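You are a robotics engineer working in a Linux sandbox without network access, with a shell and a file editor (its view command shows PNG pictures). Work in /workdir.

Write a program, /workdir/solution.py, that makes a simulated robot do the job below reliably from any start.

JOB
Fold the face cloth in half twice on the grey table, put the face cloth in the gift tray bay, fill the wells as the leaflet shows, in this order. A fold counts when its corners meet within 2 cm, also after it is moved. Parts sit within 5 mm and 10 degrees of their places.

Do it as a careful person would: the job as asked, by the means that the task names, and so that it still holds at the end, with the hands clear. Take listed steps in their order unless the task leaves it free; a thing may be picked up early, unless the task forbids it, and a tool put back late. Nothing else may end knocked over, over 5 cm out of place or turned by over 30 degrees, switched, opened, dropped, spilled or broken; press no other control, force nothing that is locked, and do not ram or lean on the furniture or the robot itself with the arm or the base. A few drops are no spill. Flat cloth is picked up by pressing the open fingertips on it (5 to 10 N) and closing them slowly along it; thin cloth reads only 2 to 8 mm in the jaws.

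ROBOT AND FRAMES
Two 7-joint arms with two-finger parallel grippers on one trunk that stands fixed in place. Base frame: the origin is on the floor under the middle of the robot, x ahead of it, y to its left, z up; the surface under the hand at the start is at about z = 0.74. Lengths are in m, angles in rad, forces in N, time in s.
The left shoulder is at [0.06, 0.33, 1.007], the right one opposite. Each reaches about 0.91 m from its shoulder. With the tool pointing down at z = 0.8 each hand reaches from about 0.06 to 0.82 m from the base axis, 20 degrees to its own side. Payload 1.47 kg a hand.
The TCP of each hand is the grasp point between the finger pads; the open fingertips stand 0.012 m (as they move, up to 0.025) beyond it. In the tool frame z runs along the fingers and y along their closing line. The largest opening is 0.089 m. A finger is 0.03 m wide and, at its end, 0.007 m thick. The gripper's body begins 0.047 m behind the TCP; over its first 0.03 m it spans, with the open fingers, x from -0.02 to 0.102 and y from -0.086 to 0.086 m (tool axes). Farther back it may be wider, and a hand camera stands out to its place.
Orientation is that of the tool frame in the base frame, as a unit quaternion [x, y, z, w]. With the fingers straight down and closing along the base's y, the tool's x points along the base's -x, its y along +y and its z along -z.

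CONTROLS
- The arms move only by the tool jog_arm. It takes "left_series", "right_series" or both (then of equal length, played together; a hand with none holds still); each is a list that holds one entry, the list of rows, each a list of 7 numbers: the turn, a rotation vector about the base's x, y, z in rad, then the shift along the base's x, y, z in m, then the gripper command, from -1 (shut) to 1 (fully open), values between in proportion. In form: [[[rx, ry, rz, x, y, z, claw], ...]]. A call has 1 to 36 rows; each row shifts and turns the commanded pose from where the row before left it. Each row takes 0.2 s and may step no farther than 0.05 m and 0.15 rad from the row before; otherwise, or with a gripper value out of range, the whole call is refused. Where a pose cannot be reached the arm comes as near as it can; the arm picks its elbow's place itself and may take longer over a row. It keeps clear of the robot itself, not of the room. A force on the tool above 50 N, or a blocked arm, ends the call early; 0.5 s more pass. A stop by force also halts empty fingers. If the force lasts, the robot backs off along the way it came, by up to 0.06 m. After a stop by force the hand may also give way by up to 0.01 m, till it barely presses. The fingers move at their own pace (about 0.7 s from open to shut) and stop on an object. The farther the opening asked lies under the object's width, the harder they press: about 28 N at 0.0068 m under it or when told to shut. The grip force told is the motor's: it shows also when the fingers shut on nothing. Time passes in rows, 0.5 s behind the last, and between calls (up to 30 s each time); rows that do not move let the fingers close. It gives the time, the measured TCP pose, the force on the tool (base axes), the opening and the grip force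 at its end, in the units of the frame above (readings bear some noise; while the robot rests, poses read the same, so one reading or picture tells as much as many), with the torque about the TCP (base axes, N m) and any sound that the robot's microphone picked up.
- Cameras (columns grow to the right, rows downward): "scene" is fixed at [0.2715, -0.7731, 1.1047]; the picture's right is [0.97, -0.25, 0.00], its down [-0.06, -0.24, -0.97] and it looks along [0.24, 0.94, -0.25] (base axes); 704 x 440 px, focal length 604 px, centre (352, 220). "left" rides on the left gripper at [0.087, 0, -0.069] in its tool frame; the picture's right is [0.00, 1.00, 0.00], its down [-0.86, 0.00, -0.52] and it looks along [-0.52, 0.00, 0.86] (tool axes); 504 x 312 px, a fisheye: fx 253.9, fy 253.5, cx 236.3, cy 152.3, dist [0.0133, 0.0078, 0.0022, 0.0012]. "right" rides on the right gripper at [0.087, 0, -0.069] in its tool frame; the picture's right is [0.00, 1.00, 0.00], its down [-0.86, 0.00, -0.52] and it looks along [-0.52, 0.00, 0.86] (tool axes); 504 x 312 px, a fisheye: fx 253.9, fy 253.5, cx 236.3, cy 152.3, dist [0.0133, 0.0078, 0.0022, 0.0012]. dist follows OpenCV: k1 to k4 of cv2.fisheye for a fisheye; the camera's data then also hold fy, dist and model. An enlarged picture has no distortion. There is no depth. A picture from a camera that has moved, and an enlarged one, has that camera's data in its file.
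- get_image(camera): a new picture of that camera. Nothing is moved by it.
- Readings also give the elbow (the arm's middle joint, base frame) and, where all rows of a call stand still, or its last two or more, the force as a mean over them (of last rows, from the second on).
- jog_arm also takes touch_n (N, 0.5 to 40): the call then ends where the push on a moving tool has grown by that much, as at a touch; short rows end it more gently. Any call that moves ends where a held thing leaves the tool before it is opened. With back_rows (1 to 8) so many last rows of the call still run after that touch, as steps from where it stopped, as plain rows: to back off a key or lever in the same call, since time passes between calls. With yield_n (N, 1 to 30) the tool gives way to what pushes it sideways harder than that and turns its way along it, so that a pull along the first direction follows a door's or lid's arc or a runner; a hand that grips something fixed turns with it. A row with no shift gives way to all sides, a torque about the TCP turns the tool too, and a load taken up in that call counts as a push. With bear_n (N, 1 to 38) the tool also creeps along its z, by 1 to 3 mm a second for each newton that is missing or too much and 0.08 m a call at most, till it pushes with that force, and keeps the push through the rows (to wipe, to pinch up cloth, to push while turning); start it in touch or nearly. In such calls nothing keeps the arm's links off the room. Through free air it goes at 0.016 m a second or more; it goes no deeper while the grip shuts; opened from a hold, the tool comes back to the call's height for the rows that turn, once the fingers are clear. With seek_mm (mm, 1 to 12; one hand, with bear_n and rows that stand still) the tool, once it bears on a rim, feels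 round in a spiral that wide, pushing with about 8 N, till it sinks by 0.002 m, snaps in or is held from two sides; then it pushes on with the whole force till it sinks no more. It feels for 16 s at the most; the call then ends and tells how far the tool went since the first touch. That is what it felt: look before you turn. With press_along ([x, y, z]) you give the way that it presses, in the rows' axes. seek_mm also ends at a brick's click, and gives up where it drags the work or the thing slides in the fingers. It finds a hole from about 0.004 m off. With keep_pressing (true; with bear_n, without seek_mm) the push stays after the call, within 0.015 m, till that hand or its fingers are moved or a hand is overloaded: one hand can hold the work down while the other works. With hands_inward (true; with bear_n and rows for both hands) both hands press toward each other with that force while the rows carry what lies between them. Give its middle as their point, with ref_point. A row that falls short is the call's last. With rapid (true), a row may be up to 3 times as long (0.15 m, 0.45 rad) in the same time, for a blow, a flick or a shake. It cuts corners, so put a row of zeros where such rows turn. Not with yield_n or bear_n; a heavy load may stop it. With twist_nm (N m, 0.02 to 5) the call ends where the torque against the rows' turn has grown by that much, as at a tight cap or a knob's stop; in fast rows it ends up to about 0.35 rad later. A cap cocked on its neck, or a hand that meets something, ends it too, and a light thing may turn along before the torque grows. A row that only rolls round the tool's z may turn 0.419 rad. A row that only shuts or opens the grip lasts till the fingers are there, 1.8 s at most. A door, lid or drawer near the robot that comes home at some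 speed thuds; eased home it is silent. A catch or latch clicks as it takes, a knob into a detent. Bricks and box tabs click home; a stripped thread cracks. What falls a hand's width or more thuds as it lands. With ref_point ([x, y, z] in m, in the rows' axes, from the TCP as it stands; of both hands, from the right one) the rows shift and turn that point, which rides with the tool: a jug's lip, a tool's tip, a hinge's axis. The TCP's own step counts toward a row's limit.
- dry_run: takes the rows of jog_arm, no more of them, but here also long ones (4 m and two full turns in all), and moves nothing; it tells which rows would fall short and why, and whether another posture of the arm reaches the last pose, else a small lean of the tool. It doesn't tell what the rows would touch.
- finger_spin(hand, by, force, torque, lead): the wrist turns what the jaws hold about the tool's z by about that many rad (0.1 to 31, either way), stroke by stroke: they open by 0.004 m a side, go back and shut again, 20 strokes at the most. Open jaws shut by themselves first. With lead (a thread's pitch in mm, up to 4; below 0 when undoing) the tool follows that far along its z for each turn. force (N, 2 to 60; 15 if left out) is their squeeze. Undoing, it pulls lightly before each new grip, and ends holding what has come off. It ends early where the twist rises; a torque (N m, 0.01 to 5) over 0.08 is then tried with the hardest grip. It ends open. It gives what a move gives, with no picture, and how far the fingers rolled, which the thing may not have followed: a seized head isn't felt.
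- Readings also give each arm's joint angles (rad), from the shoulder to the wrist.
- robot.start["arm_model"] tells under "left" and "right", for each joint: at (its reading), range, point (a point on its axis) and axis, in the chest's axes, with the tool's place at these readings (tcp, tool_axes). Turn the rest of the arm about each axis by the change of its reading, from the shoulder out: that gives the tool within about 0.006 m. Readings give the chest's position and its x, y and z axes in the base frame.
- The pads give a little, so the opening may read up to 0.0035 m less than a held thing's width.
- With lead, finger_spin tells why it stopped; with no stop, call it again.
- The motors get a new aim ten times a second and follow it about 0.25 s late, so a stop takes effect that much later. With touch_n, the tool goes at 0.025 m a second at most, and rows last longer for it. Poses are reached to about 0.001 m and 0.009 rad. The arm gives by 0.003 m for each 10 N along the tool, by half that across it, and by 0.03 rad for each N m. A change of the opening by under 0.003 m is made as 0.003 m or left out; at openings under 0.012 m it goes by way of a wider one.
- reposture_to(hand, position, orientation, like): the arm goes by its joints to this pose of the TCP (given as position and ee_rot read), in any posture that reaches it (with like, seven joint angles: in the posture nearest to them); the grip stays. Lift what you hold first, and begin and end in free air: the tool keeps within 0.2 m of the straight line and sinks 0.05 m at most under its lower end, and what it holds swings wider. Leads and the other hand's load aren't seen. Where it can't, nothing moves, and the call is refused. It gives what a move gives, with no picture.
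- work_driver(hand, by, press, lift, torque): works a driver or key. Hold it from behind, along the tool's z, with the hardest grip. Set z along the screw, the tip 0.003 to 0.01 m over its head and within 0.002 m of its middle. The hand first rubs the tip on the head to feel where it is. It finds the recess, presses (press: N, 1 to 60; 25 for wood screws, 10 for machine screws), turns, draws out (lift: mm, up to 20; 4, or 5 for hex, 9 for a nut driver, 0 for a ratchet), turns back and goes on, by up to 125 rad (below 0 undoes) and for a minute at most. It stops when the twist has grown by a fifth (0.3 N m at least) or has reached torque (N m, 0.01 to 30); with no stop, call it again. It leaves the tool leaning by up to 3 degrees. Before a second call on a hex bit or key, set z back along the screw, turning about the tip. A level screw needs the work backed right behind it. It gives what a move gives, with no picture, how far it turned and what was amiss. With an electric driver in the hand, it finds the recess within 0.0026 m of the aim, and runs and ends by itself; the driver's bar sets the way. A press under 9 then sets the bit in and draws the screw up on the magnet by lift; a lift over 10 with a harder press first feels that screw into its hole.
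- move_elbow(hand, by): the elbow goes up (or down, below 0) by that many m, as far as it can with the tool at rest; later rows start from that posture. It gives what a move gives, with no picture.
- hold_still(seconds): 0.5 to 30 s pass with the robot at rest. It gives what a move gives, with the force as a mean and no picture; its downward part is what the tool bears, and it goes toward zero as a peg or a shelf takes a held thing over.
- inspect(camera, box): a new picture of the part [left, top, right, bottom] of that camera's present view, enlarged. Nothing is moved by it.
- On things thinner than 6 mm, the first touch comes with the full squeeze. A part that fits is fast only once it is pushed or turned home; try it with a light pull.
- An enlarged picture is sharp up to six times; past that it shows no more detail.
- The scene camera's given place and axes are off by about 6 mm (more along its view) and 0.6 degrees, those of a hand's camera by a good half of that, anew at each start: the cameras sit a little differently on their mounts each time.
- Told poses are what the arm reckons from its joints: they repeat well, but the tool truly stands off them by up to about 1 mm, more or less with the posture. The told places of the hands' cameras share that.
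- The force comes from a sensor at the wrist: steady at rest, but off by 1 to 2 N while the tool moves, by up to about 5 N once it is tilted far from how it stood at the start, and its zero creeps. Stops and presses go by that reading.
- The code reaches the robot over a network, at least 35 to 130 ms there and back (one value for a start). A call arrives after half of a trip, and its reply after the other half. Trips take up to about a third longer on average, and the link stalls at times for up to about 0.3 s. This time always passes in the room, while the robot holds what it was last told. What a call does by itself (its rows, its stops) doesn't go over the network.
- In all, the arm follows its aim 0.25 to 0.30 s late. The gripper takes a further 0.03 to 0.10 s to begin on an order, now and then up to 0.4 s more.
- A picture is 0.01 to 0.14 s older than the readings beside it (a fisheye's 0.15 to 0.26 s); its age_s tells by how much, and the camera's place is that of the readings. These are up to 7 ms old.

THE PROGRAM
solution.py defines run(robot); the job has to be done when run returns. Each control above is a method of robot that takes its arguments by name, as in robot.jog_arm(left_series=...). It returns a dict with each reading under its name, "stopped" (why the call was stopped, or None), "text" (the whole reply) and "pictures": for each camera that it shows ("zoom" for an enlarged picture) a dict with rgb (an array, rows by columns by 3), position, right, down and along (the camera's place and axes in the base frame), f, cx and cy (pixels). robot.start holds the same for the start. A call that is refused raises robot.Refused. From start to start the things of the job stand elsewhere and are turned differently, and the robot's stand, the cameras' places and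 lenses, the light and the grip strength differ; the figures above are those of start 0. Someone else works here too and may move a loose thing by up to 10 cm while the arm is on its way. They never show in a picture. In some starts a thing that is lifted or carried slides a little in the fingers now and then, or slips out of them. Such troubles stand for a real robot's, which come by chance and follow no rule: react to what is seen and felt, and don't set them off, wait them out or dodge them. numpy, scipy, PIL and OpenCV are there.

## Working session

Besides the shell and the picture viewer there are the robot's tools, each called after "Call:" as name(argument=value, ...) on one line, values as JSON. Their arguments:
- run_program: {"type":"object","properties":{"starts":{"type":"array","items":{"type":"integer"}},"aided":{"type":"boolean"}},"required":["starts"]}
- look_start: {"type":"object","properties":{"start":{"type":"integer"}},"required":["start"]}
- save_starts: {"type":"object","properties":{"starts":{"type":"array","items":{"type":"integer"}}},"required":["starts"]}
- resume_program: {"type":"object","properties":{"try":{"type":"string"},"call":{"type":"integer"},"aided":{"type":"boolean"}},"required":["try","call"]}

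Start 0 reads:
time: 0.0
left_position: [0.4357, 0.3129, 1.0407]
left_ee_rot: [0.0, 1.0, 0.0, 0.0]
left_ft_force: [0.0, 0.0, 0.0]
left_ft_torque: [0.0, 0.0, 0.0]
left_width: 0.0888
left_gripper_force: 0.1
left_joint angles: [1.145, -0.597, -0.853, 2.155, -0.442, 1.422, -2.686]
left_elbow: [0.0401, 0.47, 1.2688]
right_position: [0.455, -0.0876, 0.9977]
right_ee_rot: [0.0, 1.0, 0.0, 0.001]
right_ft_force: [0.0, 0.0, 0.0]
right_ft_torque: [0.0, 0.0, 0.0]
right_width: 0.0888
right_gripper_force: 0.0
right_joint angles: [0.476, -0.04, 0.073, 1.998, 0.002, 1.182, -2.594]
right_elbow: [0.0939, -0.3082, 1.3021]
chest position: [0.0002, 0.0001, 1.007]
chest axes: [[1.0, 0.0004, 0.0], [-0.0004, 1.0, 0.0], [0.0, 0.0, 1.0]]
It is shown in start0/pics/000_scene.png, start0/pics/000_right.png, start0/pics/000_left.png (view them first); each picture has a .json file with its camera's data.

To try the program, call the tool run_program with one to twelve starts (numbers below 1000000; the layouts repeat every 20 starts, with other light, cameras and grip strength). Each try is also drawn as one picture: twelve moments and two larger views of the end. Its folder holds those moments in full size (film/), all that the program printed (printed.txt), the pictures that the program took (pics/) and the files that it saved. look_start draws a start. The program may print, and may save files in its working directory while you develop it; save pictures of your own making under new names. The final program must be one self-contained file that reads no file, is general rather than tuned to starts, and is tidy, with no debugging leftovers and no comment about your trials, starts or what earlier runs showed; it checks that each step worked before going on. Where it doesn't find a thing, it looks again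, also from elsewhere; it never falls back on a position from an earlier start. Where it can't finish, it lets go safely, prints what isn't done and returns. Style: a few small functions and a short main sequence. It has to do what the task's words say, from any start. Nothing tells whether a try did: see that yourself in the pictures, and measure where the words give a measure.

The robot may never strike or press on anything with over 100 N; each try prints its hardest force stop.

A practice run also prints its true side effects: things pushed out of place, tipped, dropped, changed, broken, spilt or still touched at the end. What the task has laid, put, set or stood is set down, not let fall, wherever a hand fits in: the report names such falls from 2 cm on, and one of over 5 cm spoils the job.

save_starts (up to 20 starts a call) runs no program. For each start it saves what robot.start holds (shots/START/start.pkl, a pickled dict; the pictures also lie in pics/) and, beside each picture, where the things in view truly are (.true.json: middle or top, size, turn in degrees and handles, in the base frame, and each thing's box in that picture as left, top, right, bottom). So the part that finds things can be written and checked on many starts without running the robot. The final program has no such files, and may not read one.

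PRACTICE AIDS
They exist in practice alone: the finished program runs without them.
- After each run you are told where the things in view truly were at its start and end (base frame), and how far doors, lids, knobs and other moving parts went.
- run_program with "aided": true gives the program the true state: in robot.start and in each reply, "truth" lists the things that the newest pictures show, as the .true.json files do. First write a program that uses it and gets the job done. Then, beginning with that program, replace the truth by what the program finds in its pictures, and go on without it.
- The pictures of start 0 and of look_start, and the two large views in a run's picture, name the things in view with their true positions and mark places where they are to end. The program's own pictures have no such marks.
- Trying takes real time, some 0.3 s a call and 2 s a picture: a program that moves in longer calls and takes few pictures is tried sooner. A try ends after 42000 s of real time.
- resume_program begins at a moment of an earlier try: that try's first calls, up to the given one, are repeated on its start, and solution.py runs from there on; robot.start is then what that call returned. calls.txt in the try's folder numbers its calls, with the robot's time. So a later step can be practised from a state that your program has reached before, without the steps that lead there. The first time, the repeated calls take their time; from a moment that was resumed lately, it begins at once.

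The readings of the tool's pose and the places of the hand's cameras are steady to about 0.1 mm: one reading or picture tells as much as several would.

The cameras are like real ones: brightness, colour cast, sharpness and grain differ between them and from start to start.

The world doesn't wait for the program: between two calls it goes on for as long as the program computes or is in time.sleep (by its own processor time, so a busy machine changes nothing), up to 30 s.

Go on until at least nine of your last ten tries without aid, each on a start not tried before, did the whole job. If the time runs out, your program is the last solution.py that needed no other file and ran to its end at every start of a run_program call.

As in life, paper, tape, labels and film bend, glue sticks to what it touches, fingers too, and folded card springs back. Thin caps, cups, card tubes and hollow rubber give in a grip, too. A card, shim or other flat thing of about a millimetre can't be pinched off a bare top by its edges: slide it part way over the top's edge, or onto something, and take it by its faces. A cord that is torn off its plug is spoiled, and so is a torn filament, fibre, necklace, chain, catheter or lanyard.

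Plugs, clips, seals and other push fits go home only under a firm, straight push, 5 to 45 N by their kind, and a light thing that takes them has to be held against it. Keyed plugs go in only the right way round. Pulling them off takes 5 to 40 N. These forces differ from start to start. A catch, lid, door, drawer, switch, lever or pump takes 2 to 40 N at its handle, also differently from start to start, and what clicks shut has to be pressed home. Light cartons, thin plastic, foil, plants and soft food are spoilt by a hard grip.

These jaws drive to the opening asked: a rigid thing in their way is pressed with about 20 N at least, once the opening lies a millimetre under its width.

```bash
cd /workdir; ls -laR . | head -50; cat start0/pics/*.json; nproc; free -g; python3 -c "import cv2, numpy, scipy; print(cv2.__version__, numpy.__version__, scipy.__version__)"
```

```text
.:
total 16
drwxr-xr-x  4 agent agent 4096 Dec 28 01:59 .
drwxr-xr-x 22 root  root  4096 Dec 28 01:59 ..
drwxr-xr-x  2 agent agent 4096 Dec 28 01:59 pics
drwxr-xr-x  3 agent agent 4096 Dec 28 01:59 start0

./pics:
total 8
drwxr-xr-x 2 agent agent 4096 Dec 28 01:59 .
drwxr-xr-x 4 agent agent 4096 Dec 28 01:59 ..

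./start0:
total 12
drwxr-xr-x 3 agent agent 4096 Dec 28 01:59 .
drwxr-xr-x 4 agent agent 4096 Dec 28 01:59 ..
drwxr-xr-x 2 agent agent 4096 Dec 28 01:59 pics

./start0/pics:
total 1004
drwxr-xr-x 2 agent agent   4096 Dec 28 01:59 .
drwxr-xr-x 3 agent agent   4096 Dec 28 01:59 ..
-rw-r--r-- 1 agent agent    272 Jan  1  1970 000_left.json
-rw-r--r-- 1 agent agent 266894 Jan  1  1970 000_left.png
-rw-r--r-- 1 agent agent    273 Jan  1  1970 000_right.json
-rw-r--r-- 1 agent agent 273129 Jan  1  1970 000_right.png
-rw-r--r-- 1 agent agent    199 Jan  1  1970 000_scene.json
-rw-r--r-- 1 agent agent 462838 Jan  1  1970 000_scene.png
{"position": [0.3482, 0.3133, 1.1095], "right": [-0.0005, 1.0, -0.0023], "down": [0.8562, 0.0016, 0.5166], "along": [0.5166, -0.0017, -0.8562], "f": 253.9, "cx": 236.3, "cy": 152.3, "fy": 253.5, "dist": [0.0133, 0.0078, 0.0022, 0.0012], "model": "fisheye", "age_s": 0.251}{"position": [0.3685, -0.0877, 1.0666], "right": [-0.0005, 1.0, -0.0017], "down": [0.8549, 0.0013, 0.5188], "along": [0.5188, -0.0013, -0.8549], "f": 253.9, "cx": 236.3, "cy": 152.3, "fy": 253.5, "dist": [0.0133, 0.0078, 0.0022, 0.0012], "model": "fisheye", "age_s": 0.165}{"position": [0.2715, -0.7731, 1.1047], "right": [0.9694, -0.2455, 0.0], "down": [-0.0607, -0.2397, -0.9689], "along": [0.2379, 0.9393, -0.2473], "f": 604.4, "cx": 352.0, "cy": 220.0, "age_s": 0.053}2
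               total        used        free      shared  buff/cache   available
Mem:               3           0           3           0           0           3
Swap:              0           0           0
4.12.0 2.3.5 1.16.1
```

View /workdir/start0/pics/000_scene.png

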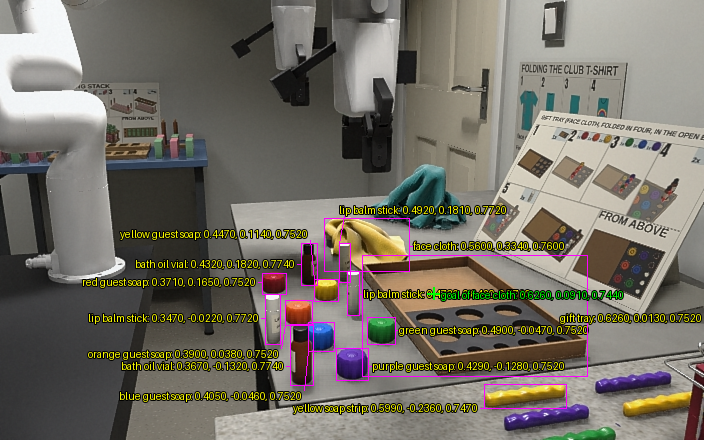

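View /workdir/start0/pics/000_right.png

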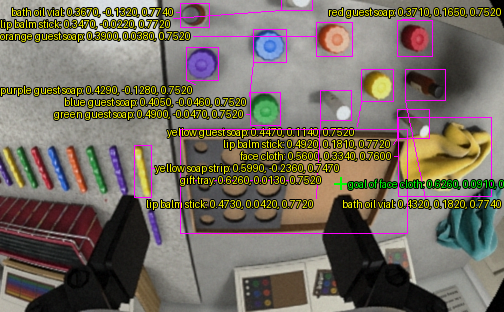

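View /workdir/start0/pics/000_left.png

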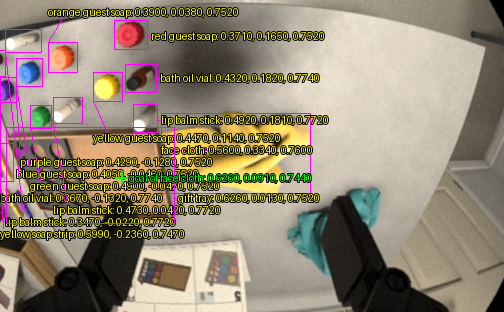

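Call:
save_starts(starts=[0,1,2,3,4,5,6,7,8,9,10,11,12,13,14,15,16,17,18,19])

```text
shots/0: start.pkl, pics/000_scene.true.json, pics/000_right.true.json, pics/000_left.true.json
shots/1: start.pkl, pics/000_scene.true.json, pics/000_right.true.json, pics/000_left.true.json
shots/2: start.pkl, pics/000_scene.true.json, pics/000_right.true.json, pics/000_left.true.json
shots/3: start.pkl, pics/000_scene.true.json, pics/000_right.true.json, pics/000_left.true.json
shots/4: start.pkl, pics/000_scene.true.json, pics/000_right.true.json, pics/000_left.true.json
shots/5: start.pkl, pics/000_scene.true.json, pics/000_right.true.json, pics/000_left.true.json
shots/6: start.pkl, pics/000_scene.true.json, pics/000_right.true.json, pics/000_left.true.json
shots/7: start.pkl, pics/000_scene.true.json, pics/000_right.true.json, pics/000_left.true.json
shots/8: start.pkl, pics/000_scene.true.json, pics/000_right.true.json, pics/000_left.true.json
shots/9: start.pkl, pics/000_scene.true.json, pics/000_right.true.json, pics/000_left.true.json
shots/10: start.pkl, pics/000_scene.true.json, pics/000_right.true.json, pics/000_left.true.json
shots/11: start.pkl, pics/000_scene.true.json, pics/000_right.true.json, pics/000_left.true.json
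shots/12: start.pkl, pics/000_scene.true.json, pics/000_right.true.json, pics/000_left.true.json
shots/13: start.pkl, pics/000_scene.true.json, pics/000_right.true.json, pics/000_left.true.json
shots/14: start.pkl, pics/000_scene.true.json, pics/000_right.true.json, pics/000_left.true.json
shots/15: start.pkl, pics/000_scene.true.json, pics/000_right.true.json, pics/000_left.true.json
shots/16: start.pkl, pics/000_scene.true.json, pics/000_right.true.json, pics/000_left.true.json
shots/17: start.pkl, pics/000_scene.true.json, pics/000_right.true.json, pics/000_left.true.json
shots/18: start.pkl, pics/000_scene.true.json, pics/000_right.true.json, pics/000_left.true.json
shots/19: start.pkl, pics/000_scene.true.json, pics/000_right.true.json, pics/000_left.true.json
```

```bash
cd /workdir; ls -R shots/0; cat shots/0/pics/000_scene.true.json; echo; python3 -c "
import pickle
s=pickle.load(open('shots/0/start.pkl','rb'))
for k,v in s.items():
    if k=='pictures':
        for c,p in v.items(): print(c,{a:(b if a!='rgb' else b.shape) for a,b in p.items()})
    else: print(k,repr(v))
"
```

```text
shots/0:
pics
start.pkl

shots/0/pics:
000_left.json
000_left.png
000_left.true.json
000_right.json
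000_right.png
000_right.true.json
000_scene.json
000_scene.png
000_scene.true.json
{"time_s": 0.0, "things": [{"name": "face cloth", "centre": [0.56, 0.334, 0.76], "corners": [[0.536, 0.193, 0.743], [0.621, 0.228, 0.759], [0.662, 0.394, 0.744], [0.511, 0.422, 0.745]], "top_z": 0.797, "own_corners": [[0.576, 0.407, 0.743], [0.504, 0.344, 0.743], [0.536, 0.193, 0.743], [0.662, 0.394, 0.744]], "lies_open": 0.36, "box": [324, 218, 409, 271]}, {"name": "grey table", "top": [0.709, 0.311, 0.74], "size": [0.97, 0.74], "yaw": -90.0}, {"name": "gift tray bay", "top": [0.626, 0.091, 0.744], "size": [0.186, 0.192], "yaw": -90.0}, {"name": "yellow guest soap", "centre": [0.447, 0.114, 0.752], "size": [0.038, 0.038, 0.025], "yaw": 146.0, "tilt": 0, "foot_top_z": [0.74, 0.765], "box": [314, 279, 338, 301]}, {"name": "orange guest soap", "centre": [0.39, 0.038, 0.752], "size": [0.038, 0.038, 0.025], "yaw": 7.0, "tilt": 0, "foot_top_z": [0.74, 0.765], "box": [285, 300, 312, 325]}, {"name": "red guest soap", "centre": [0.371, 0.165, 0.752], "size": [0.038, 0.038, 0.025], "yaw": -144.0, "tilt": 0, "foot_top_z": [0.74, 0.765], "box": [262, 273, 286, 294]}, {"name": "purple guest soap", "centre": [0.429, -0.128, 0.752], "size": [0.038, 0.038, 0.025], "yaw": -21.0, "tilt": 0, "foot_top_z": [0.74, 0.765], "box": [336, 348, 368, 380]}, {"name": "blue guest soap", "centre": [0.405, -0.046, 0.752], "size": [0.038, 0.038, 0.025], "yaw": -168.0, "tilt": 0, "foot_top_z": [0.74, 0.765], "box": [308, 322, 334, 351]}, {"name": "green guest soap", "centre": [0.49, -0.047, 0.752], "size": [0.038, 0.038, 0.025], "yaw": 87.0, "tilt": 0, "foot_top_z": [0.74, 0.765], "box": [367, 317, 395, 344]}, {"name": "bath oil vial", "centre": [0.432, 0.182, 0.774], "size": [0.025, 0.025, 0.068], "yaw": 108.0, "tilt":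 0, "foot_top_z": [0.74, 0.808], "box": [301, 243, 317, 285]}, {"name": "bath oil vial", "centre": [0.367, -0.132, 0.774], "size": [0.025, 0.025, 0.068], "yaw": -144.0, "tilt": 0, "foot_top_z": [0.74, 0.808], "box": [290, 324, 313, 385]}, {"name": "lip balm stick", "centre": [0.492, 0.181, 0.772], "size": [0.018, 0.018, 0.064], "yaw": 75.0, "tilt": 0, "foot_top_z": [0.74, 0.804], "box": [339, 243, 350, 282]}, {"name": "lip balm stick", "centre": [0.473, 0.042, 0.772], "size": [0.018, 0.018, 0.064], "yaw": -123.0, "tilt": 0, "foot_top_z": [0.74, 0.804], "box": [347, 271, 359, 315]}, {"name": "lip balm stick", "centre": [0.347, -0.022, 0.772], "size": [0.018, 0.018, 0.064], "yaw": 83.0, "tilt": 0, "foot_top_z": [0.74, 0.804], "box": [265, 294, 280, 344]}, {"name": "gift tray", "centre": [0.626, 0.013, 0.752], "size": [0.35, 0.2, 0.024], "yaw": -90.0, "tilt": 0, "foot_top_z": [0.74, 0.764], "box": [362, 255, 587, 376]}, {"name": "yellow soap strip", "centre": [0.599, -0.236, 0.747], "size": [0.095, 0.013, 0.015], "yaw": -1.0, "tilt": 0, "foot_top_z": [0.74, 0.755], "box": [484, 384, 566, 408]}]}
stopped None
text 'time: 0.0\nleft_position: [0.4357, 0.3129, 1.0407]\nleft_ee_rot: [0.0, 1.0, 0.0, 0.0]\nleft_ft_force: [0.0, 0.0, 0.0]\nleft_ft_torque: [0.0, 0.0, 0.0]\nleft_width: 0.0888\nleft_gripper_force: 0.1\nleft_joint angles: [1.145, -0.597, -0.853, 2.155, -0.442, 1.422, -2.686]\nleft_elbow: [0.0401, 0.47, 1.2688]\nright_position: [0.455, -0.0876, 0.9977]\nright_ee_rot: [0.0, 1.0, 0.0, 0.001]\nright_ft_force: [0.0, 0.0, 0.0]\nright_ft_torque: [0.0, 0.0, 0.0]\nright_width: 0.0888\nright_gripper_force: 0.0\nright_joint angles: [0.476, -0.04, 0.073, 1.998, 0.002, 1.182, -2.594]\nright_elbow: [0.0939, -0.3082, 1.3021]\nchest position: [0.0002, 0.0001, 1.007]\nchest axes: [[1.0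, 0.0004, 0.0], [-0.0004, 1.0, 0.0], [0.0, 0.0, 1.0]]'
time 0.0
left_position [0.4357, 0.3129, 1.0407]
left_ee_rot [0.0, 1.0, 0.0, 0.0]
left_ft_force [0.0, 0.0, 0.0]
left_ft_torque [0.0, 0.0, 0.0]
left_width 0.0888
left_gripper_force 0.1
left_joint angles [1.145, -0.597, -0.853, 2.155, -0.442, 1.422, -2.686]
left_elbow [0.0401, 0.47, 1.2688]
right_position [0.455, -0.0876, 0.9977]
right_ee_rot [0.0, 1.0, 0.0, 0.001]
right_ft_force [0.0, 0.0, 0.0]
right_ft_torque [0.0, 0.0, 0.0]
right_width 0.0888
right_gripper_force 0.0
right_joint angles [0.476, -0.04, 0.073, 1.998, 0.002, 1.182, -2.594]
right_elbow [0.0939, -0.3082, 1.3021]
chest position [0.0002, 0.0001, 1.007]
chest axes [[1.0, 0.0004, 0.0], [-0.0004, 1.0, 0.0], [0.0, 0.0, 1.0]]
scene {'position': array([ 0.2715, -0.7731,  1.1047]), 'right': array([ 0.9694, -0.2455,  0.    ]), 'down': array([-0.0607, -0.2397, -0.9689]), 'along': array([ 0.2379,  0.9393, -0.2473]), 'f': 604.4, 'cx': 352.0, 'cy': 220.0, 'age_s': 0.053, 'rgb': (440, 704, 3)}
right {'position': array([ 0.3685, -0.0877,  1.0666]), 'right': array([-5.0e-04,  1.0e+00, -1.7e-03]), 'down': array([0.8549, 0.0013, 0.5188]), 'along': array([ 0.5188, -0.0013, -0.8549]), 'f': 253.9, 'cx': 236.3, 'cy': 152.3, 'fy': 253.5, 'dist': array([0.0133, 0.0078, 0.0022, 0.0012]), 'model': 'fisheye', 'age_s': 0.165, 'rgb': (312, 504, 3)}
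left {'position': array([0.3482, 0.3133, 1.1095]), 'right': array([-5.0e-04,  1.0e+00, -2.3e-03]), 'down': array([0.8562, 0.0016, 0.5166]), 'along': array([ 0.5166, -0.0017, -0.8562]), 'f': 253.9, 'cx': 236.3, 'cy': 152.3, 'fy': 253.5, 'dist': array([0.0133, 0.0078, 0.0022, 0.0012]), 'model': 'fisheye', 'age_s': 0.251, 'rgb': (312, 504, 3)}
arm_model {'left': {'at': [1.14459, -0.59673, -0.85329, 2.15478, -0.44174, 1.42297, -2.68589], 'range': [[-3.05433, 3.05433], [-2.02458, 2.05949], [-3.05433, 3.05433], [-0.05236, 3.15905], [-3.05433, 3.05433], [-1.65806, 3.10669], [-3.05433, 3.05433]], 'point': [[0.06, 0.33, 0.0], [0.06, 0.33, 0.0], [-0.0081, 0.4799, 0.2424], [0.0398, 0.4703, 0.2618], [0.3678, 0.3464, 0.2804], [0.3678, 0.3464, 0.2804], [0.436, 0.3129, 0.1834]], 'axis': [[0.0, 0.0, -1.0], [0.9106, 0.4134, 0.0], [0.2323, -0.5117, -0.8272], [0.3411, 0.8393, -0.4234], [-0.888, 0.4355, 0.1478], [0.4402, 0.8979, -0.0006], [0.0007, 0.0003, 1.0]], 'slides': [False, False, False, False, False, False, False], 'tcp': [0.4359, 0.3128, 0.0336], 'tool_axes': [[-1.0, 0.0002, 0.0007], [0.0002, 1.0, -0.0003], [-0.0007, -0.0003, -1.0]]}, 'right': {'at': [0.47665, -0.04102, 0.07278, 1.99927, 0.00262, 1.18141, -2.59286], 'range': [[-3.05433, 3.05433], [-2.02458, 2.05949], [-3.05433, 3.05433], [-0.05236, 3.15905], [-3.05433, 3.05433], [-1.65806, 3.10669], [-3.05433, 3.05433]], 'point': [[0.06, -0.33, 0.0], [0.06, -0.33, 0.0], [0.0493, -0.3355, 0.2928], [0.0941, -0.3081, 0.2949], [0.3896, -0.1274, 0.2372], [0.3896, -0.1274, 0.2372], [0.4546, -0.0877, 0.1404]], 'axis': [[0.0, 0.0, 1.0], [-0.4588, 0.8885, 0.0], [-0.0364, -0.0188, 0.9992], [-0.5222, 0.8528, -0.003], [0.7902, 0.4825, -0.3779], [-0.5214, 0.8533, -0.0006], [0.0019, 0.0004, -1.0]], 'slides': [False, False, False, False, False, False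, False], 'tcp': [0.4549, -0.0876, -0.0094], 'tool_axes': [[-1.0, 0.0002, -0.0019], [0.0002, 1.0, 0.0004], [0.0019, 0.0004, -1.0]]}}
```

```bash
cd /workdir; mkdir -p v; python3 -c "
import pickle,cv2,numpy as np
for g in range(5):
    ims=[]
    for i in range(4*g,4*g+4):
        s=pickle.load(open(f'shots/{i}/start.pkl','rb'))
        im=s['pictures']['scene']['rgb'][:,:,::-1].copy()
        cv2.putText(im,str(i),(10,30),0,1,(0,0,255),2)
        ims.append(im)
    cv2.imwrite(f'v/sc{g}.png',np.vstack([np.hstack(ims[:2]),np.hstack(ims[2:])]))
"
```

```text
(no output)
```

View /workdir/v/sc0.png

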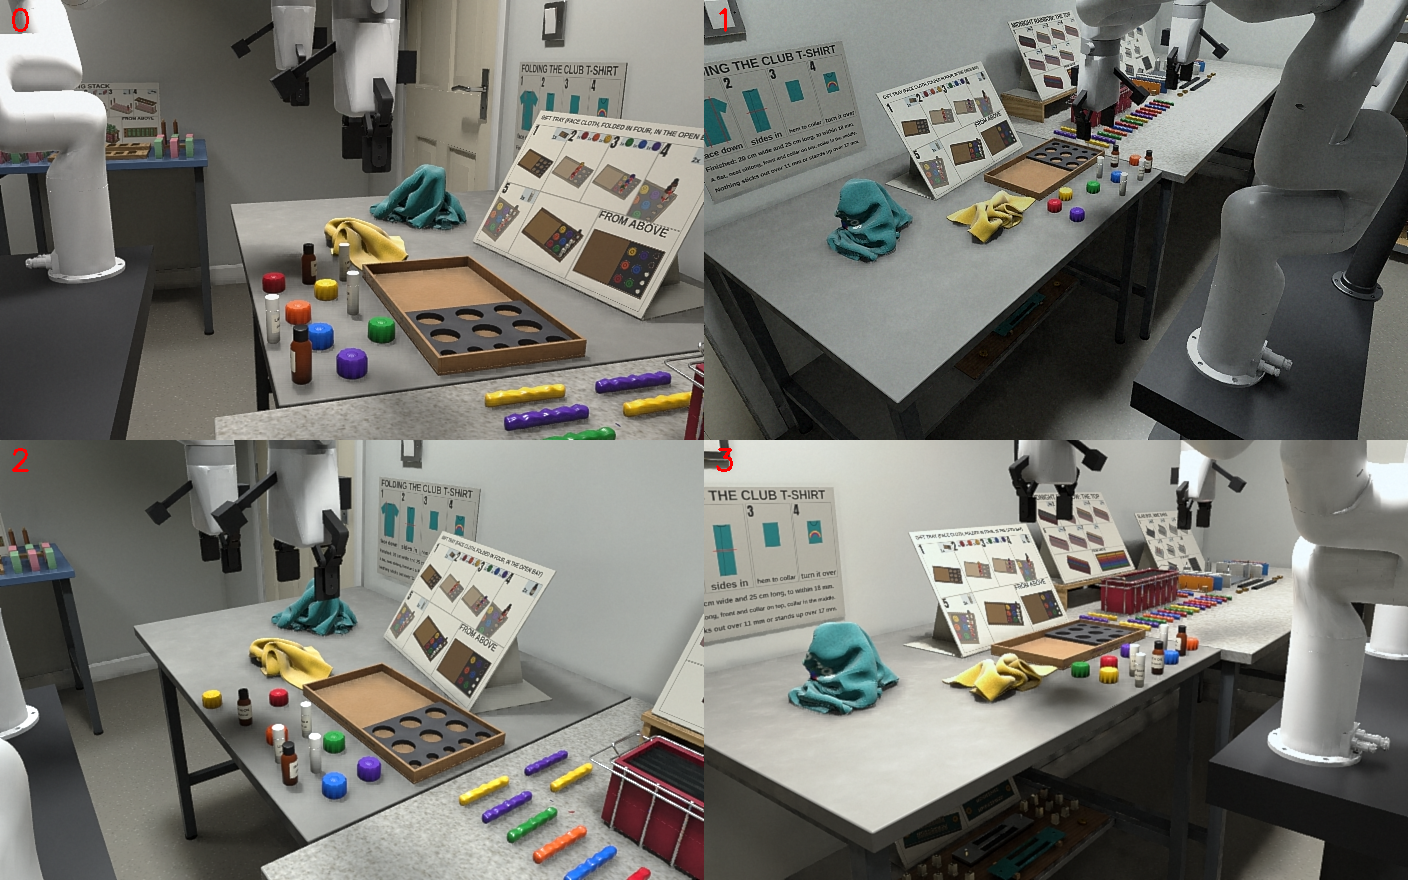

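View /workdir/v/sc1.png

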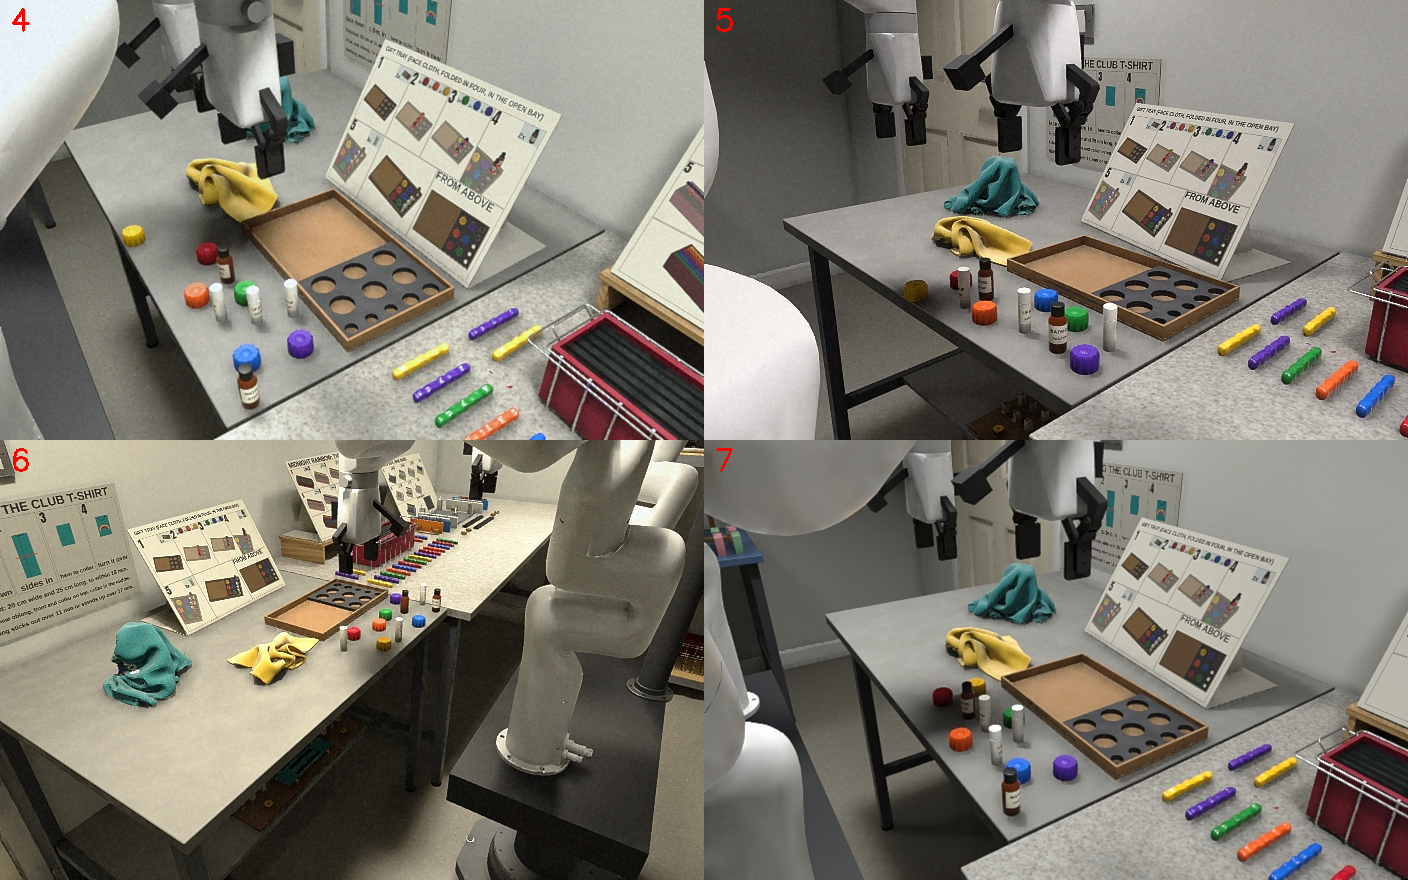

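View /workdir/v/sc2.png

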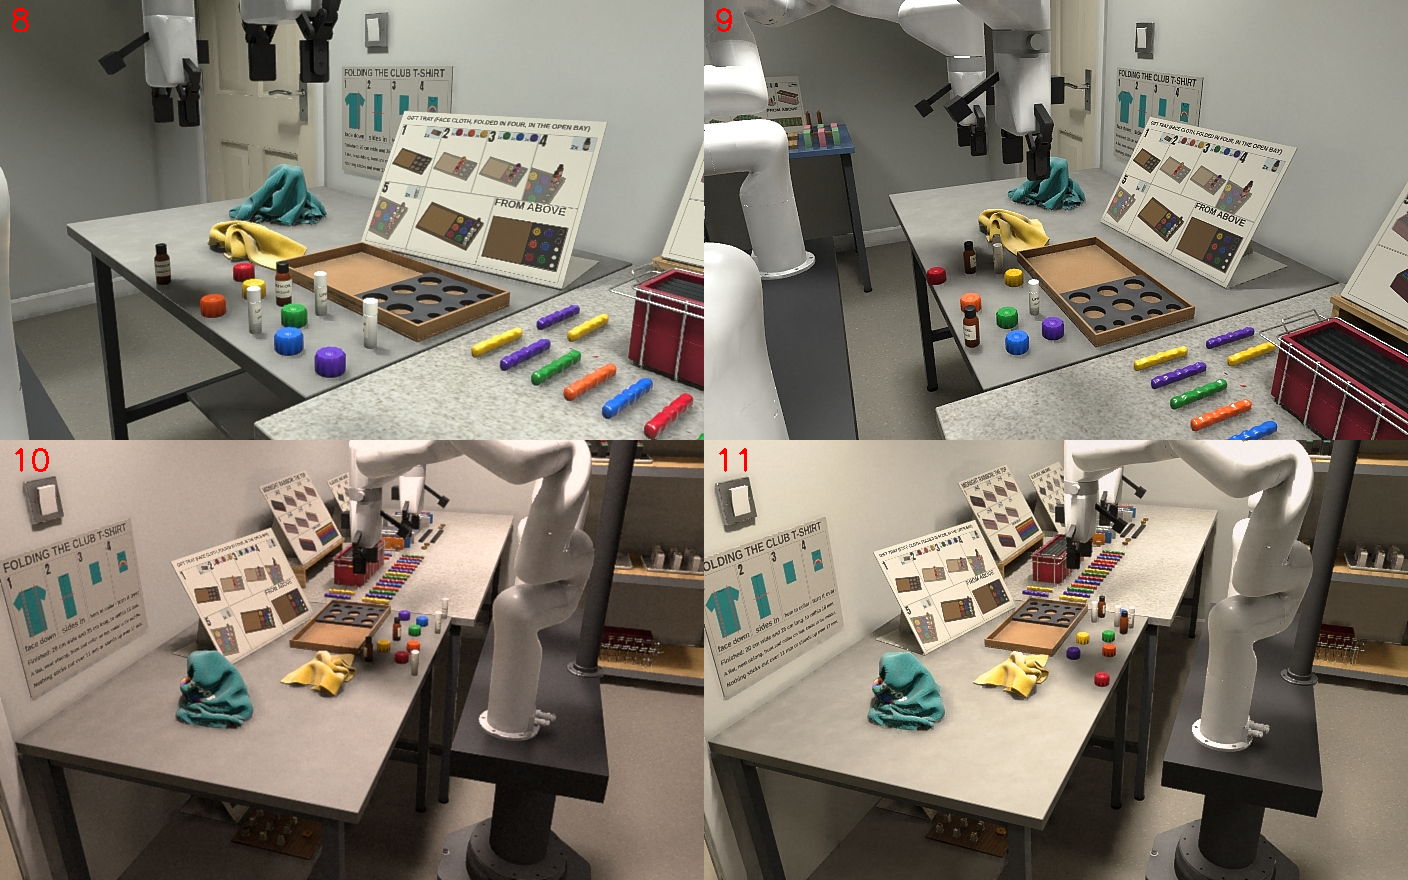

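```bash
cd /workdir; python3 -c "
import json,pickle,numpy as np
for i in range(20):
    T={}
    s=pickle.load(open(f'shots/{i}/start.pkl','rb'))
    names=set()
    for c in ['scene','left','right']:
        for t in json.load(open(f'shots/{i}/pics/000_{c}.true.json'))['things']:
            T[t['name']]=t
    f=T['face cloth'];g=T['grey table'];tr=T['gift tray'];b=T['gift tray bay']
    print(i,'cloth',f['centre'],f['top_z'],f['lies_open'],'table',g['top'],g['yaw'],'tray',tr['centre'],tr['yaw'],'bay',b['top'],b['size'])
    print('    ',s['left_position'],s['right_position'],s['chest position'],s['pictures']['scene']['position'],s['pictures']['scene']['f'], [n for n in T if not any(k in n for k in ['guest','vial','balm','tray','table','face'])])
"
```

```text
0 cloth [0.56, 0.334, 0.76] 0.797 0.36 table [0.709, 0.311, 0.74] -90.0 tray [0.626, 0.013, 0.752] -90.0 bay [0.626, 0.091, 0.744] [0.186, 0.192]
     [0.4357, 0.3129, 1.0407] [0.455, -0.0876, 0.9977] [0.0002, 0.0001, 1.007] [ 0.2715 -0.7731  1.1047] 604.4 ['yellow soap strip']Traceback (most recent call last):
  File "<string>", line 10, in <module>
    f=T['face cloth'];g=T['grey table'];tr=T['gift tray'];b=T['gift tray bay']
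                                           ~^^^^^^^^^^^^^
KeyError: 'gift tray'
```

```bash
cd /workdir; python3 -c "
import json,pickle,numpy as np
for i in range(20):
    T={}
    s=pickle.load(open(f'shots/{i}/start.pkl','rb'))
    names=set()
    for c in ['scene','left','right']:
        for t in json.load(open(f'shots/{i}/pics/000_{c}.true.json'))['things']:
            T[t['name']]=t
    f=T.get('face cloth',{});g=T.get('grey table',{});tr=T.get('gift tray',{});b=T.get('gift tray bay',{})
    print(i,'cloth',f.get('centre'),f.get('top_z'),f.get('lies_open'),'table',g.get('top'),g.get('yaw'),'tray',tr.get('centre'),tr.get('yaw'),'bay',b.get('top'),b.get('yaw'))
    print('    ',f.get('own_corners'))
    print('    ',s['left_position'],s['right_position'],s['pictures']['scene']['position'],s['pictures']['scene']['f'], [n for n in T if not any(k in n for k in ['guest','vial','balm','tray','table','face'])])
"
```

```text
0 cloth [0.56, 0.334, 0.76] 0.797 0.36 table [0.709, 0.311, 0.74] -90.0 tray [0.626, 0.013, 0.752] -90.0 bay [0.626, 0.091, 0.744] -90.0
     [[0.576, 0.407, 0.743], [0.504, 0.344, 0.743], [0.536, 0.193, 0.743], [0.662, 0.394, 0.744]]
     [0.4357, 0.3129, 1.0407] [0.455, -0.0876, 0.9977] [ 0.2715 -0.7731  1.1047] 604.4 ['yellow soap strip']
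1 cloth [0.66, 0.234, 0.76] 0.797 0.36 table [0.809, 0.211, 0.74] -90.0 tray None None bay [0.726, -0.009, 0.744] -90.0
     [[0.676, 0.307, 0.743], [0.604, 0.244, 0.743], [0.636, 0.093, 0.743], [0.762, 0.294, 0.744]]
     [0.4449, 0.1266, 0.9962] [0.406, -0.2225, 1.0267] [1.2000e-03 9.0910e-01 1.3267e+00] 441.7 ['yellow soap strip', 'purple soap strip']
2 cloth [0.61, 0.284, 0.76] 0.797 0.36 table [0.759, 0.261, 0.74] -90.0 tray [0.676, -0.037, 0.752] -90.0 bay [0.676, 0.041, 0.744] -90.0
     [[0.626, 0.357, 0.743], [0.554, 0.294, 0.743], [0.586, 0.143, 0.743], [0.712, 0.344, 0.744]]
     [0.4376, 0.1504, 1.0321] [0.4391, -0.1484, 1.0639] [ 0.1371 -0.7024  1.2368] 524.1 ['yellow soap strip']
3 cloth [0.61, 0.384, 0.76] 0.797 0.36 table [0.759, 0.361, 0.74] -90.0 tray None None bay [0.676, 0.14, 0.744] -90.0
     [[0.626, 0.457, 0.743], [0.554, 0.394, 0.743], [0.586, 0.242, 0.743], [0.712, 0.444, 0.744]]
     [0.4999, 0.39, 1.0597] [0.4547, -0.0852, 1.0271] [-0.1254  1.1989  1.1006] 604.4 ['yellow soap strip', 'purple soap strip']
4 cloth [0.51, 0.184, 0.76] 0.797 0.36 table [0.659, 0.161, 0.74] -90.0 tray [0.576, -0.137, 0.752] -90.0 bay [0.576, -0.059, 0.744] -90.0
     [[0.526, 0.257, 0.743], [0.454, 0.194, 0.743], [0.486, 0.043, 0.743], [0.612, 0.244, 0.744]]
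     [0.4521, 0.0993, 0.993] [0.4025, -0.2283, 1.0534] [ 0.1689 -0.782   1.3705] 575.9 ['yellow soap strip']
5 cloth [0.66, 0.334, 0.76] 0.797 0.36 table [0.809, 0.311, 0.74] -90.0 tray [0.726, 0.013, 0.752] -90.0 bay [0.726, 0.091, 0.744] -90.0
     [[0.676, 0.407, 0.743], [0.604, 0.344, 0.743], [0.636, 0.193, 0.743], [0.762, 0.394, 0.744]]
     [0.4686, 0.2478, 0.9992] [0.4514, -0.1027, 1.0255] [ 0.0532 -0.5665  1.137 ] 565.4 ['yellow soap strip']
6 cloth [0.66, 0.334, 0.76] 0.797 0.36 table [0.809, 0.311, 0.74] -90.0 tray [0.726, 0.013, 0.752] -90.0 bay [0.726, 0.091, 0.744] -90.0
     [[0.676, 0.407, 0.743], [0.604, 0.344, 0.743], [0.636, 0.193, 0.743], [0.762, 0.394, 0.744]]
     [0.4823, 0.242, 0.9965] [0.3636, -0.1471, 1.0852] [-0.0163  1.0558  1.3201] 468.1 []
7 cloth [0.56, 0.284, 0.76] 0.797 0.36 table [0.709, 0.261, 0.74] -90.0 tray None None bay [0.626, 0.041, 0.744] -90.0
     [[0.576, 0.357, 0.743], [0.504, 0.294, 0.743], [0.536, 0.143, 0.743], [0.662, 0.344, 0.744]]
     [0.4298, 0.1716, 1.0251] [0.4161, -0.2035, 1.0904] [ 0.0844 -0.6882  1.2466] 532.0 ['yellow soap strip', 'purple soap strip']
8 cloth [0.61, 0.234, 0.76] 0.797 0.36 table [0.759, 0.211, 0.74] -90.0 tray [0.676, -0.087, 0.752] -90.0 bay [0.676, -0.009, 0.744] -90.0
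     [[0.626, 0.307, 0.743], [0.554, 0.244, 0.743], [0.586, 0.093, 0.743], [0.712, 0.294, 0.744]]
     [0.4384, 0.1494, 1.0193] [0.3996, -0.2338, 1.0913] [ 0.0425 -0.757   1.0924] 594.3 ['yellow soap strip']
9 cloth [0.56, 0.284, 0.76] 0.797 0.36 table [0.709, 0.261, 0.74] -90.0 tray [0.626, -0.037, 0.752] -90.0 bay [0.626, 0.041, 0.744] -90.0
     [[0.576, 0.357, 0.743], [0.504, 0.294, 0.743], [0.536, 0.143, 0.743], [0.662, 0.344, 0.744]]
     [0.462, 0.2155, 0.9907] [0.4404, -0.142, 1.0382] [ 0.1913 -0.786   1.2129] 489.9 ['yellow soap strip']
10 cloth [0.51, 0.234, 0.76] 0.797 0.36 table [0.659, 0.211, 0.74] -90.0 tray [0.576, -0.087, 0.752] -90.0 bay [0.576, -0.009, 0.744] -90.0
     [[0.526, 0.307, 0.743], [0.454, 0.244, 0.743], [0.486, 0.093, 0.743], [0.612, 0.294, 0.744]]
     [0.4356, 0.1564, 1.0212] [0.4113, -0.2121, 1.023] [0.0296 1.5006 1.422 ] 604.4 ['yellow soap strip']
11 cloth [0.56, 0.234, 0.76] 0.797 0.36 table [0.709, 0.211, 0.74] -90.0 tray None None bay [0.626, -0.009, 0.744] -90.0
     [[0.576, 0.307, 0.743], [0.504, 0.244, 0.743], [0.536, 0.093, 0.743], [0.662, 0.294, 0.744]]
     [0.4356, 0.1562, 1.046] [0.4796, -0.2985, 1.0327] [0.0519 1.4769 1.4615] 604.4 ['yellow soap strip', 'purple soap strip']
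12 cloth [0.56, 0.234, 0.76] 0.797 0.36 table [0.709, 0.211, 0.74] -90.0 tray [0.626, -0.087, 0.752] -90.0 bay [0.626, -0.009, 0.744] -90.0
     [[0.576, 0.307, 0.743], [0.504, 0.244, 0.743], [0.536, 0.093, 0.743], [0.662, 0.294, 0.744]]
     [0.3657, 0.141, 1.0862] [0.4291, -0.1743, 1.0155] [0.3732 1.3108 1.164 ] 604.4 ['yellow soap strip']
13 cloth [0.56, 0.284, 0.76] 0.797 0.36 table [0.709, 0.261, 0.74] -90.0 tray None None bay [0.626, 0.041, 0.744] -90.0
     [[0.576, 0.357, 0.743], [0.504, 0.294, 0.743], [0.536, 0.143, 0.743], [0.662, 0.344, 0.744]]
     [0.414, 0.206, 1.0715] [0.4191, -0.196, 1.0816] [ 0.3264 -0.8065  1.1633] 604.4 ['yellow soap strip', 'purple soap strip']
14 cloth [0.553, 0.189, 0.772] 0.821 0.25 table [0.709, 0.161, 0.74] -90.0 tray [0.626, -0.137, 0.752] -90.0 bay [0.626, -0.059, 0.744] -90.0
     [[0.578, 0.255, 0.743], [0.504, 0.194, 0.743], [0.539, 0.093, 0.743], [0.658, 0.201, 0.747]]
     [0.3864, 0.0643, 1.0853] [0.3777, -0.2669, 1.0726] [-0.0562  1.8093  1.5995] 604.4 ['yellow soap strip', 'purple soap strip']
15 cloth [0.56, 0.284, 0.76] 0.797 0.36 table [0.709, 0.261, 0.74] -90.0 tray [0.626, -0.037, 0.752] -90.0 bay [0.626, 0.041, 0.744] -90.0
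     [[0.576, 0.357, 0.743], [0.504, 0.294, 0.743], [0.536, 0.143, 0.743], [0.662, 0.344, 0.744]]
     [0.4148, 0.206, 1.0399] [0.4396, -0.1444, 0.9928] [-0.2617  1.4602  1.1726] 604.4 ['yellow soap strip']
16 cloth [0.51, 0.334, 0.76] 0.797 0.36 table [0.659, 0.311, 0.74] -90.0 tray None None bay [0.576, 0.091, 0.744] -90.0
     [[0.526, 0.407, 0.743], [0.454, 0.344, 0.743], [0.486, 0.193, 0.743], [0.612, 0.394, 0.744]]
     [0.4751, 0.2437, 0.9929] [0.4351, -0.1578, 1.001] [ 0.1176 -0.7412  1.1426] 604.4 ['yellow soap strip', 'purple soap strip']
17 cloth [0.56, 0.284, 0.76] 0.797 0.36 table [0.709, 0.261, 0.74] -90.0 tray None None bay [0.626, 0.041, 0.744] -90.0
     [[0.576, 0.357, 0.743], [0.504, 0.294, 0.743], [0.536, 0.143, 0.743], [0.662, 0.344, 0.744]]
     [0.4105, 0.2137, 1.0426] [0.4215, -0.1916, 1.0132] [-0.1898  1.4105  1.4901] 604.4 ['yellow soap strip', 'purple soap strip']
18 cloth [0.56, 0.334, 0.76] 0.797 0.36 table [0.709, 0.311, 0.74] -90.0 tray None None bay [0.626, 0.091, 0.744] -90.0
     [[0.576, 0.407, 0.743], [0.504, 0.344, 0.743], [0.536, 0.193, 0.743], [0.662, 0.394, 0.744]]
     [0.5579, 0.3196, 1.0089] [0.4332, -0.1613, 1.0454] [ 0.1259 -0.6983  1.1815] 507.6 ['yellow soap strip', 'purple soap strip']
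19 cloth [0.56, 0.334, 0.76] 0.797 0.36 table [0.709, 0.311, 0.74] -90.0 tray [0.626, 0.013, 0.752] -90.0 bay [0.626, 0.09, 0.744] -90.0
     [[0.576, 0.407, 0.743], [0.504, 0.344, 0.743], [0.536, 0.192, 0.743], [0.662, 0.394, 0.744]]
     [0.3692, 0.2796, 1.0911] [0.4506, -0.1042, 1.0526] [ 0.1358 -0.6548  1.3488] 518.7 ['yellow soap strip']
```

```bash
cd /workdir; cat > lib.py <<'EOF'
import numpy as np, cv2
from scipy.spatial.transform import Rotation as Rot
DOWN=np.diag([-1.,1.,-1.])
def tool(yaw=0.,pitch=0.,roll=0.):
    # pitch>0: fingers lean toward the tool's -x side (away from the camera); pitch=-31 deg: camera looks straight down
    return Rot.from_euler('z',yaw,degrees=True).as_matrix()@Rot.from_euler('y',-pitch,degrees=True).as_matrix()@Rot.from_euler('x',roll,degrees=True).as_matrix()@DOWN
class Bot:
    def __init__(s,robot):
        s.r=robot; s.last=robot.start; s.grip={h:min(1,s.last[h+'_width']/0.0888*2-1) for h in('left','right')}
    def pose(s,h):
        return np.array(s.last[h+'_position']),Rot.from_quat(s.last[h+'_ee_rot']).as_matrix()
    def rows(s,h,way,step=0.045,turn=0.14):
        p,R=s.pose(h); rows=[]; g=s.grip[h]
        for w in way:
            q=np.array(w[0],float) if w[0] is not None else p
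            S=w[1] if len(w)>1 and w[1] is not None else R
            g2=w[2] if len(w)>2 and w[2] is not None else g
            rv=Rot.from_matrix(S@R.T).as_rotvec(); d=q-p
            n=max(1,int(np.ceil(max(np.linalg.norm(d)/step,np.linalg.norm(rv)/turn))),w[3] if len(w)>3 else 1)
            rows+=[[*(rv/n),*(d/n),g+(g2-g)*(i+1)/n] for i in range(n)]
            p,R,g=q,S,g2
        return [[float(x) for x in r] for r in rows]
    def path(s,h,way,step=0.045,turn=0.14,**kw):
        rows=s.rows(h,way,step,turn)
        for i in range(0,len(rows),36):
            s.last=s.r.jog_arm(**{h+'_series':[rows[i:i+36]]},**kw)
            s.grip[h]=rows[i:i+36][-1][6]
            if s.last['stopped']: break
        return s.last
    def move(s,h,p=None,R=None,g=None,n=1,**kw):
        return s.path(h,[(p,R,g,n)],**kw)
    def pic(s,c):
        r=s.r.get_image(camera=c); s.truth=r.get('truth'); return r['pictures'][c]
    def zoom(s,c,box):
        return s.r.inspect(camera=c,box=[int(b) for b in box])['pictures']['zoom']
EOF
cat > solution.py <<'EOF'
import sys,os
sys.path.insert(0,'/workdir')
print(os.getcwd())
from lib import *
def run(robot):
    b=Bot(robot)
    print(robot.start.keys())
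    r=b.move('left',[0.50,0.33,0.95],tool(0,-31))
    print(r['text'], r.keys(), r['pictures'].keys())
    r=b.move('right',[0.55,0.0,0.98],tool(0,0))
    print(r['text'])
    r=robot.get_image(camera='left'); print(r['text'], r.keys())
    r=robot.inspect(camera='left',box=[136,52,336,252]); print(r['text'],{k:(v if k!='rgb' else v.shape) for k,v in r['pictures']['zoom'].items()})
    r=robot.inspect(camera='left',box=[0,0,504,312]); print(r['text'],{k:(v if k!='rgb' else v.shape) for k,v in r['pictures']['zoom'].items()})
    r=robot.inspect(camera='scene',box=[470,100,704,320]); print(r['text'],{k:(v if k!='rgb' else v.shape) for k,v in r['pictures']['zoom'].items()})
    r=b.move('right',[0.62,0.0,0.98],tool(0,15))
    r=robot.get_image(camera='right')
    r=robot.inspect(camera='right',box=[126,40,346,220]); print(r['text'],{k:(v if k!='rgb' else v.shape) for k,v in r['pictures']['zoom'].items()})
    print(r.get('truth'))
EOF
```

```text
(no output)
```

Call:
run_program(starts=[0], aided=true)

```text
start 0: the program ran to its end; ended at 6 s after 9 calls; force stops 0; side effects: none; picture: runs/002_start0/film.png
truly, at the start (base frame, m): face cloth middle [0.56, 0.334, 0.76], its own corners [[0.576, 0.407, 0.743], [0.504, 0.344, 0.743], [0.536, 0.193, 0.743], [0.662, 0.394, 0.744]], 36% lying open; grey table top [0.709, 0.311, 0.74], turned -90.0 degrees; gift tray bay top [0.626, 0.091, 0.744], turned -90.0 degrees; yellow guest soap middle [0.447, 0.114, 0.752], turned 146.0 degrees; orange guest soap middle [0.39, 0.038, 0.752], turned 7.0 degrees; red guest soap middle [0.371, 0.165, 0.752], turned -144.0 degrees; purple guest soap middle [0.429, -0.128, 0.752], turned -21.0 degrees; blue guest soap middle [0.405, -0.046, 0.752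], turned -168.0 degrees; green guest soap middle [0.49, -0.047, 0.752], turned 87.0 degrees; bath oil vial middle [0.432, 0.182, 0.774], turned 108.0 degrees; bath oil vial middle [0.367, -0.132, 0.774], turned -144.0 degrees; lip balm stick middle [0.492, 0.181, 0.772], turned 75.0 degrees; lip balm stick middle [0.473, 0.042, 0.772], turned -123.0 degrees; lip balm stick middle [0.347, -0.022, 0.772], turned 83.0 degrees; gift tray middle [0.626, 0.013, 0.752], turned -90.0 degrees; yellow soap strip middle [0.599, -0.236, 0.747], turned -1.0 degrees
truly, at the end (base frame, m): face cloth middle [0.56, 0.334, 0.76], its own corners [[0.576, 0.407, 0.743], [0.504, 0.344, 0.743], [0.536, 0.193, 0.743], [0.662, 0.394, 0.744]], 36% lying open; grey table top [0.709, 0.311, 0.74], turned -90.0 degrees; gift tray bay top [0.626, 0.091, 0.744], turned -90.0 degrees; yellow guest soap middle [0.447, 0.114, 0.752], turned 146.0 degrees; orange guest soap middle [0.39, 0.038, 0.752], turned 7.0 degrees; red guest soap middle [0.371, 0.165, 0.752], turned -144.0 degrees; purple guest soap middle [0.429, -0.128, 0.752], turned -21.0 degrees; blue guest soap middle [0.405, -0.046, 0.752], turned -168.0 degrees; green guest soap middle [0.49, -0.047, 0.752], turned 87.0 degrees; bath oil vial middle [0.432, 0.182, 0.774], turned 108.0 degrees; bath oil vial middle [0.367, -0.132, 0.774], turned -144.0 degrees; lip balm stick middle [0.492, 0.181, 0.772], turned 75.0 degrees; lip balm stick middle [0.473, 0.042, 0.772], turned -123.0 degrees; lip balm stick middle [0.347, -0.022, 0.772], turned 83.0 degrees; gift tray middle [0.626, 0.013, 0.752], turned -90.0 degrees; yellow soap strip middle [0.599, -0.236, 0.747], turned -1.0 degrees
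[ 0.7202, -0.0013, -0.6937]), 'f': 509.6, 'cx': 252.6, 'cy': 306.4, 'age_s': 0.193, 'rgb': (504, 504, 3)}
[{'name': 'face cloth', 'centre': [0.56, 0.334, 0.76], 'corners': [[0.536, 0.193, 0.743], [0.621, 0.228, 0.759], [0.662, 0.394, 0.744], [0.511, 0.422, 0.745]], 'top_z': 0.797, 'own_corners': [[0.576, 0.407, 0.743], [0.504, 0.344, 0.743], [0.536, 0.193, 0.743], [0.662, 0.394, 0.744]], 'lies_open': 0.36}, {'name': 'grey table', 'top': [0.709, 0.311, 0.74], 'size': [0.97, 0.74], 'yaw': -90.0}, {'name': 'gift tray bay', 'top': [0.626, 0.091, 0.744], 'size': [0.186, 0.192], 'yaw': -90.0}, {'name': 'yellow guest soap', 'centre': [0.447, 0.114, 0.752], 'size': [0.038, 0.038, 0.025], 'yaw': 146.0, 'tilt': 0, 'foot_top_z': [0.74, 0.765]}, {'name': 'orange guest soap', 'centre': [0.39, 0.038, 0.752], 'size': [0.038, 0.038, 0.025], 'yaw': 7.0, 'tilt': 0, 'foot_top_z': [0.74, 0.765]}, {'name': 'red guest soap', 'centre': [0.371, 0.165, 0.752], 'size': [0.038, 0.038, 0.025], 'yaw': -144.0, 'tilt': 0, 'foot_top_z': [0.74, 0.765]}, {'name': 'purple guest soap', 'centre': [0.429, -0.128, 0.752], 'size': [0.038, 0.038, 0.025], 'yaw': -21.0, 'tilt': 0, 'foot_top_z': [0.74, 0.765]}, {'name': 'blue guest soap', 'centre': [0.405, -0.046, 0.752], 'size': [0.038, 0.038, 0.025], 'yaw': -168.0, 'tilt': 0, 'foot_top_z': [0.74, 0.765]}, {'name': 'green guest soap', 'centre': [0.49, -0.047, 0.752], 'size': [0.038, 0.038, 0.025], 'yaw': 87.0, 'tilt': 0, 'foot_top_z': [0.74, 0.765]}, {'name': 'bath oil vial', 'centre': [0.432, 0.182, 0.774], 'size': [0.025, 0.025, 0.068], 'yaw': 108.0, 'tilt': 0, 'foot_top_z': [0.74, 0.808]}, {'name': 'bath oil vial', 'centre': [0.367, -0.132, 0.774], 'size': [0.025, 0.025, 0.068], 'yaw': -144.0, 'tilt': 0, 'foot_top_z': [0.74, 0.808]}, {'name': 'lip balm stick',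 'centre': [0.492, 0.181, 0.772], 'size': [0.018, 0.018, 0.064], 'yaw': 75.0, 'tilt': 0, 'foot_top_z': [0.74, 0.804]}, {'name': 'lip balm stick', 'centre': [0.473, 0.042, 0.772], 'size': [0.018, 0.018, 0.064], 'yaw': -123.0, 'tilt': 0, 'foot_top_z': [0.74, 0.804]}, {'name': 'lip balm stick', 'centre': [0.347, -0.022, 0.772], 'size': [0.018, 0.018, 0.064], 'yaw': 83.0, 'tilt': 0, 'foot_top_z': [0.74, 0.804]}, {'name': 'gift tray', 'centre': [0.626, 0.013, 0.752], 'size': [0.35, 0.2, 0.024], 'yaw': -90.0, 'tilt': 0, 'foot_top_z': [0.74, 0.764]}, {'name': 'yellow soap strip', 'centre': [0.599, -0.236, 0.747], 'size': [0.095, 0.013, 0.015], 'yaw': -1.0, 'tilt': 0, 'foot_top_z': [0.74, 0.755]}]
```

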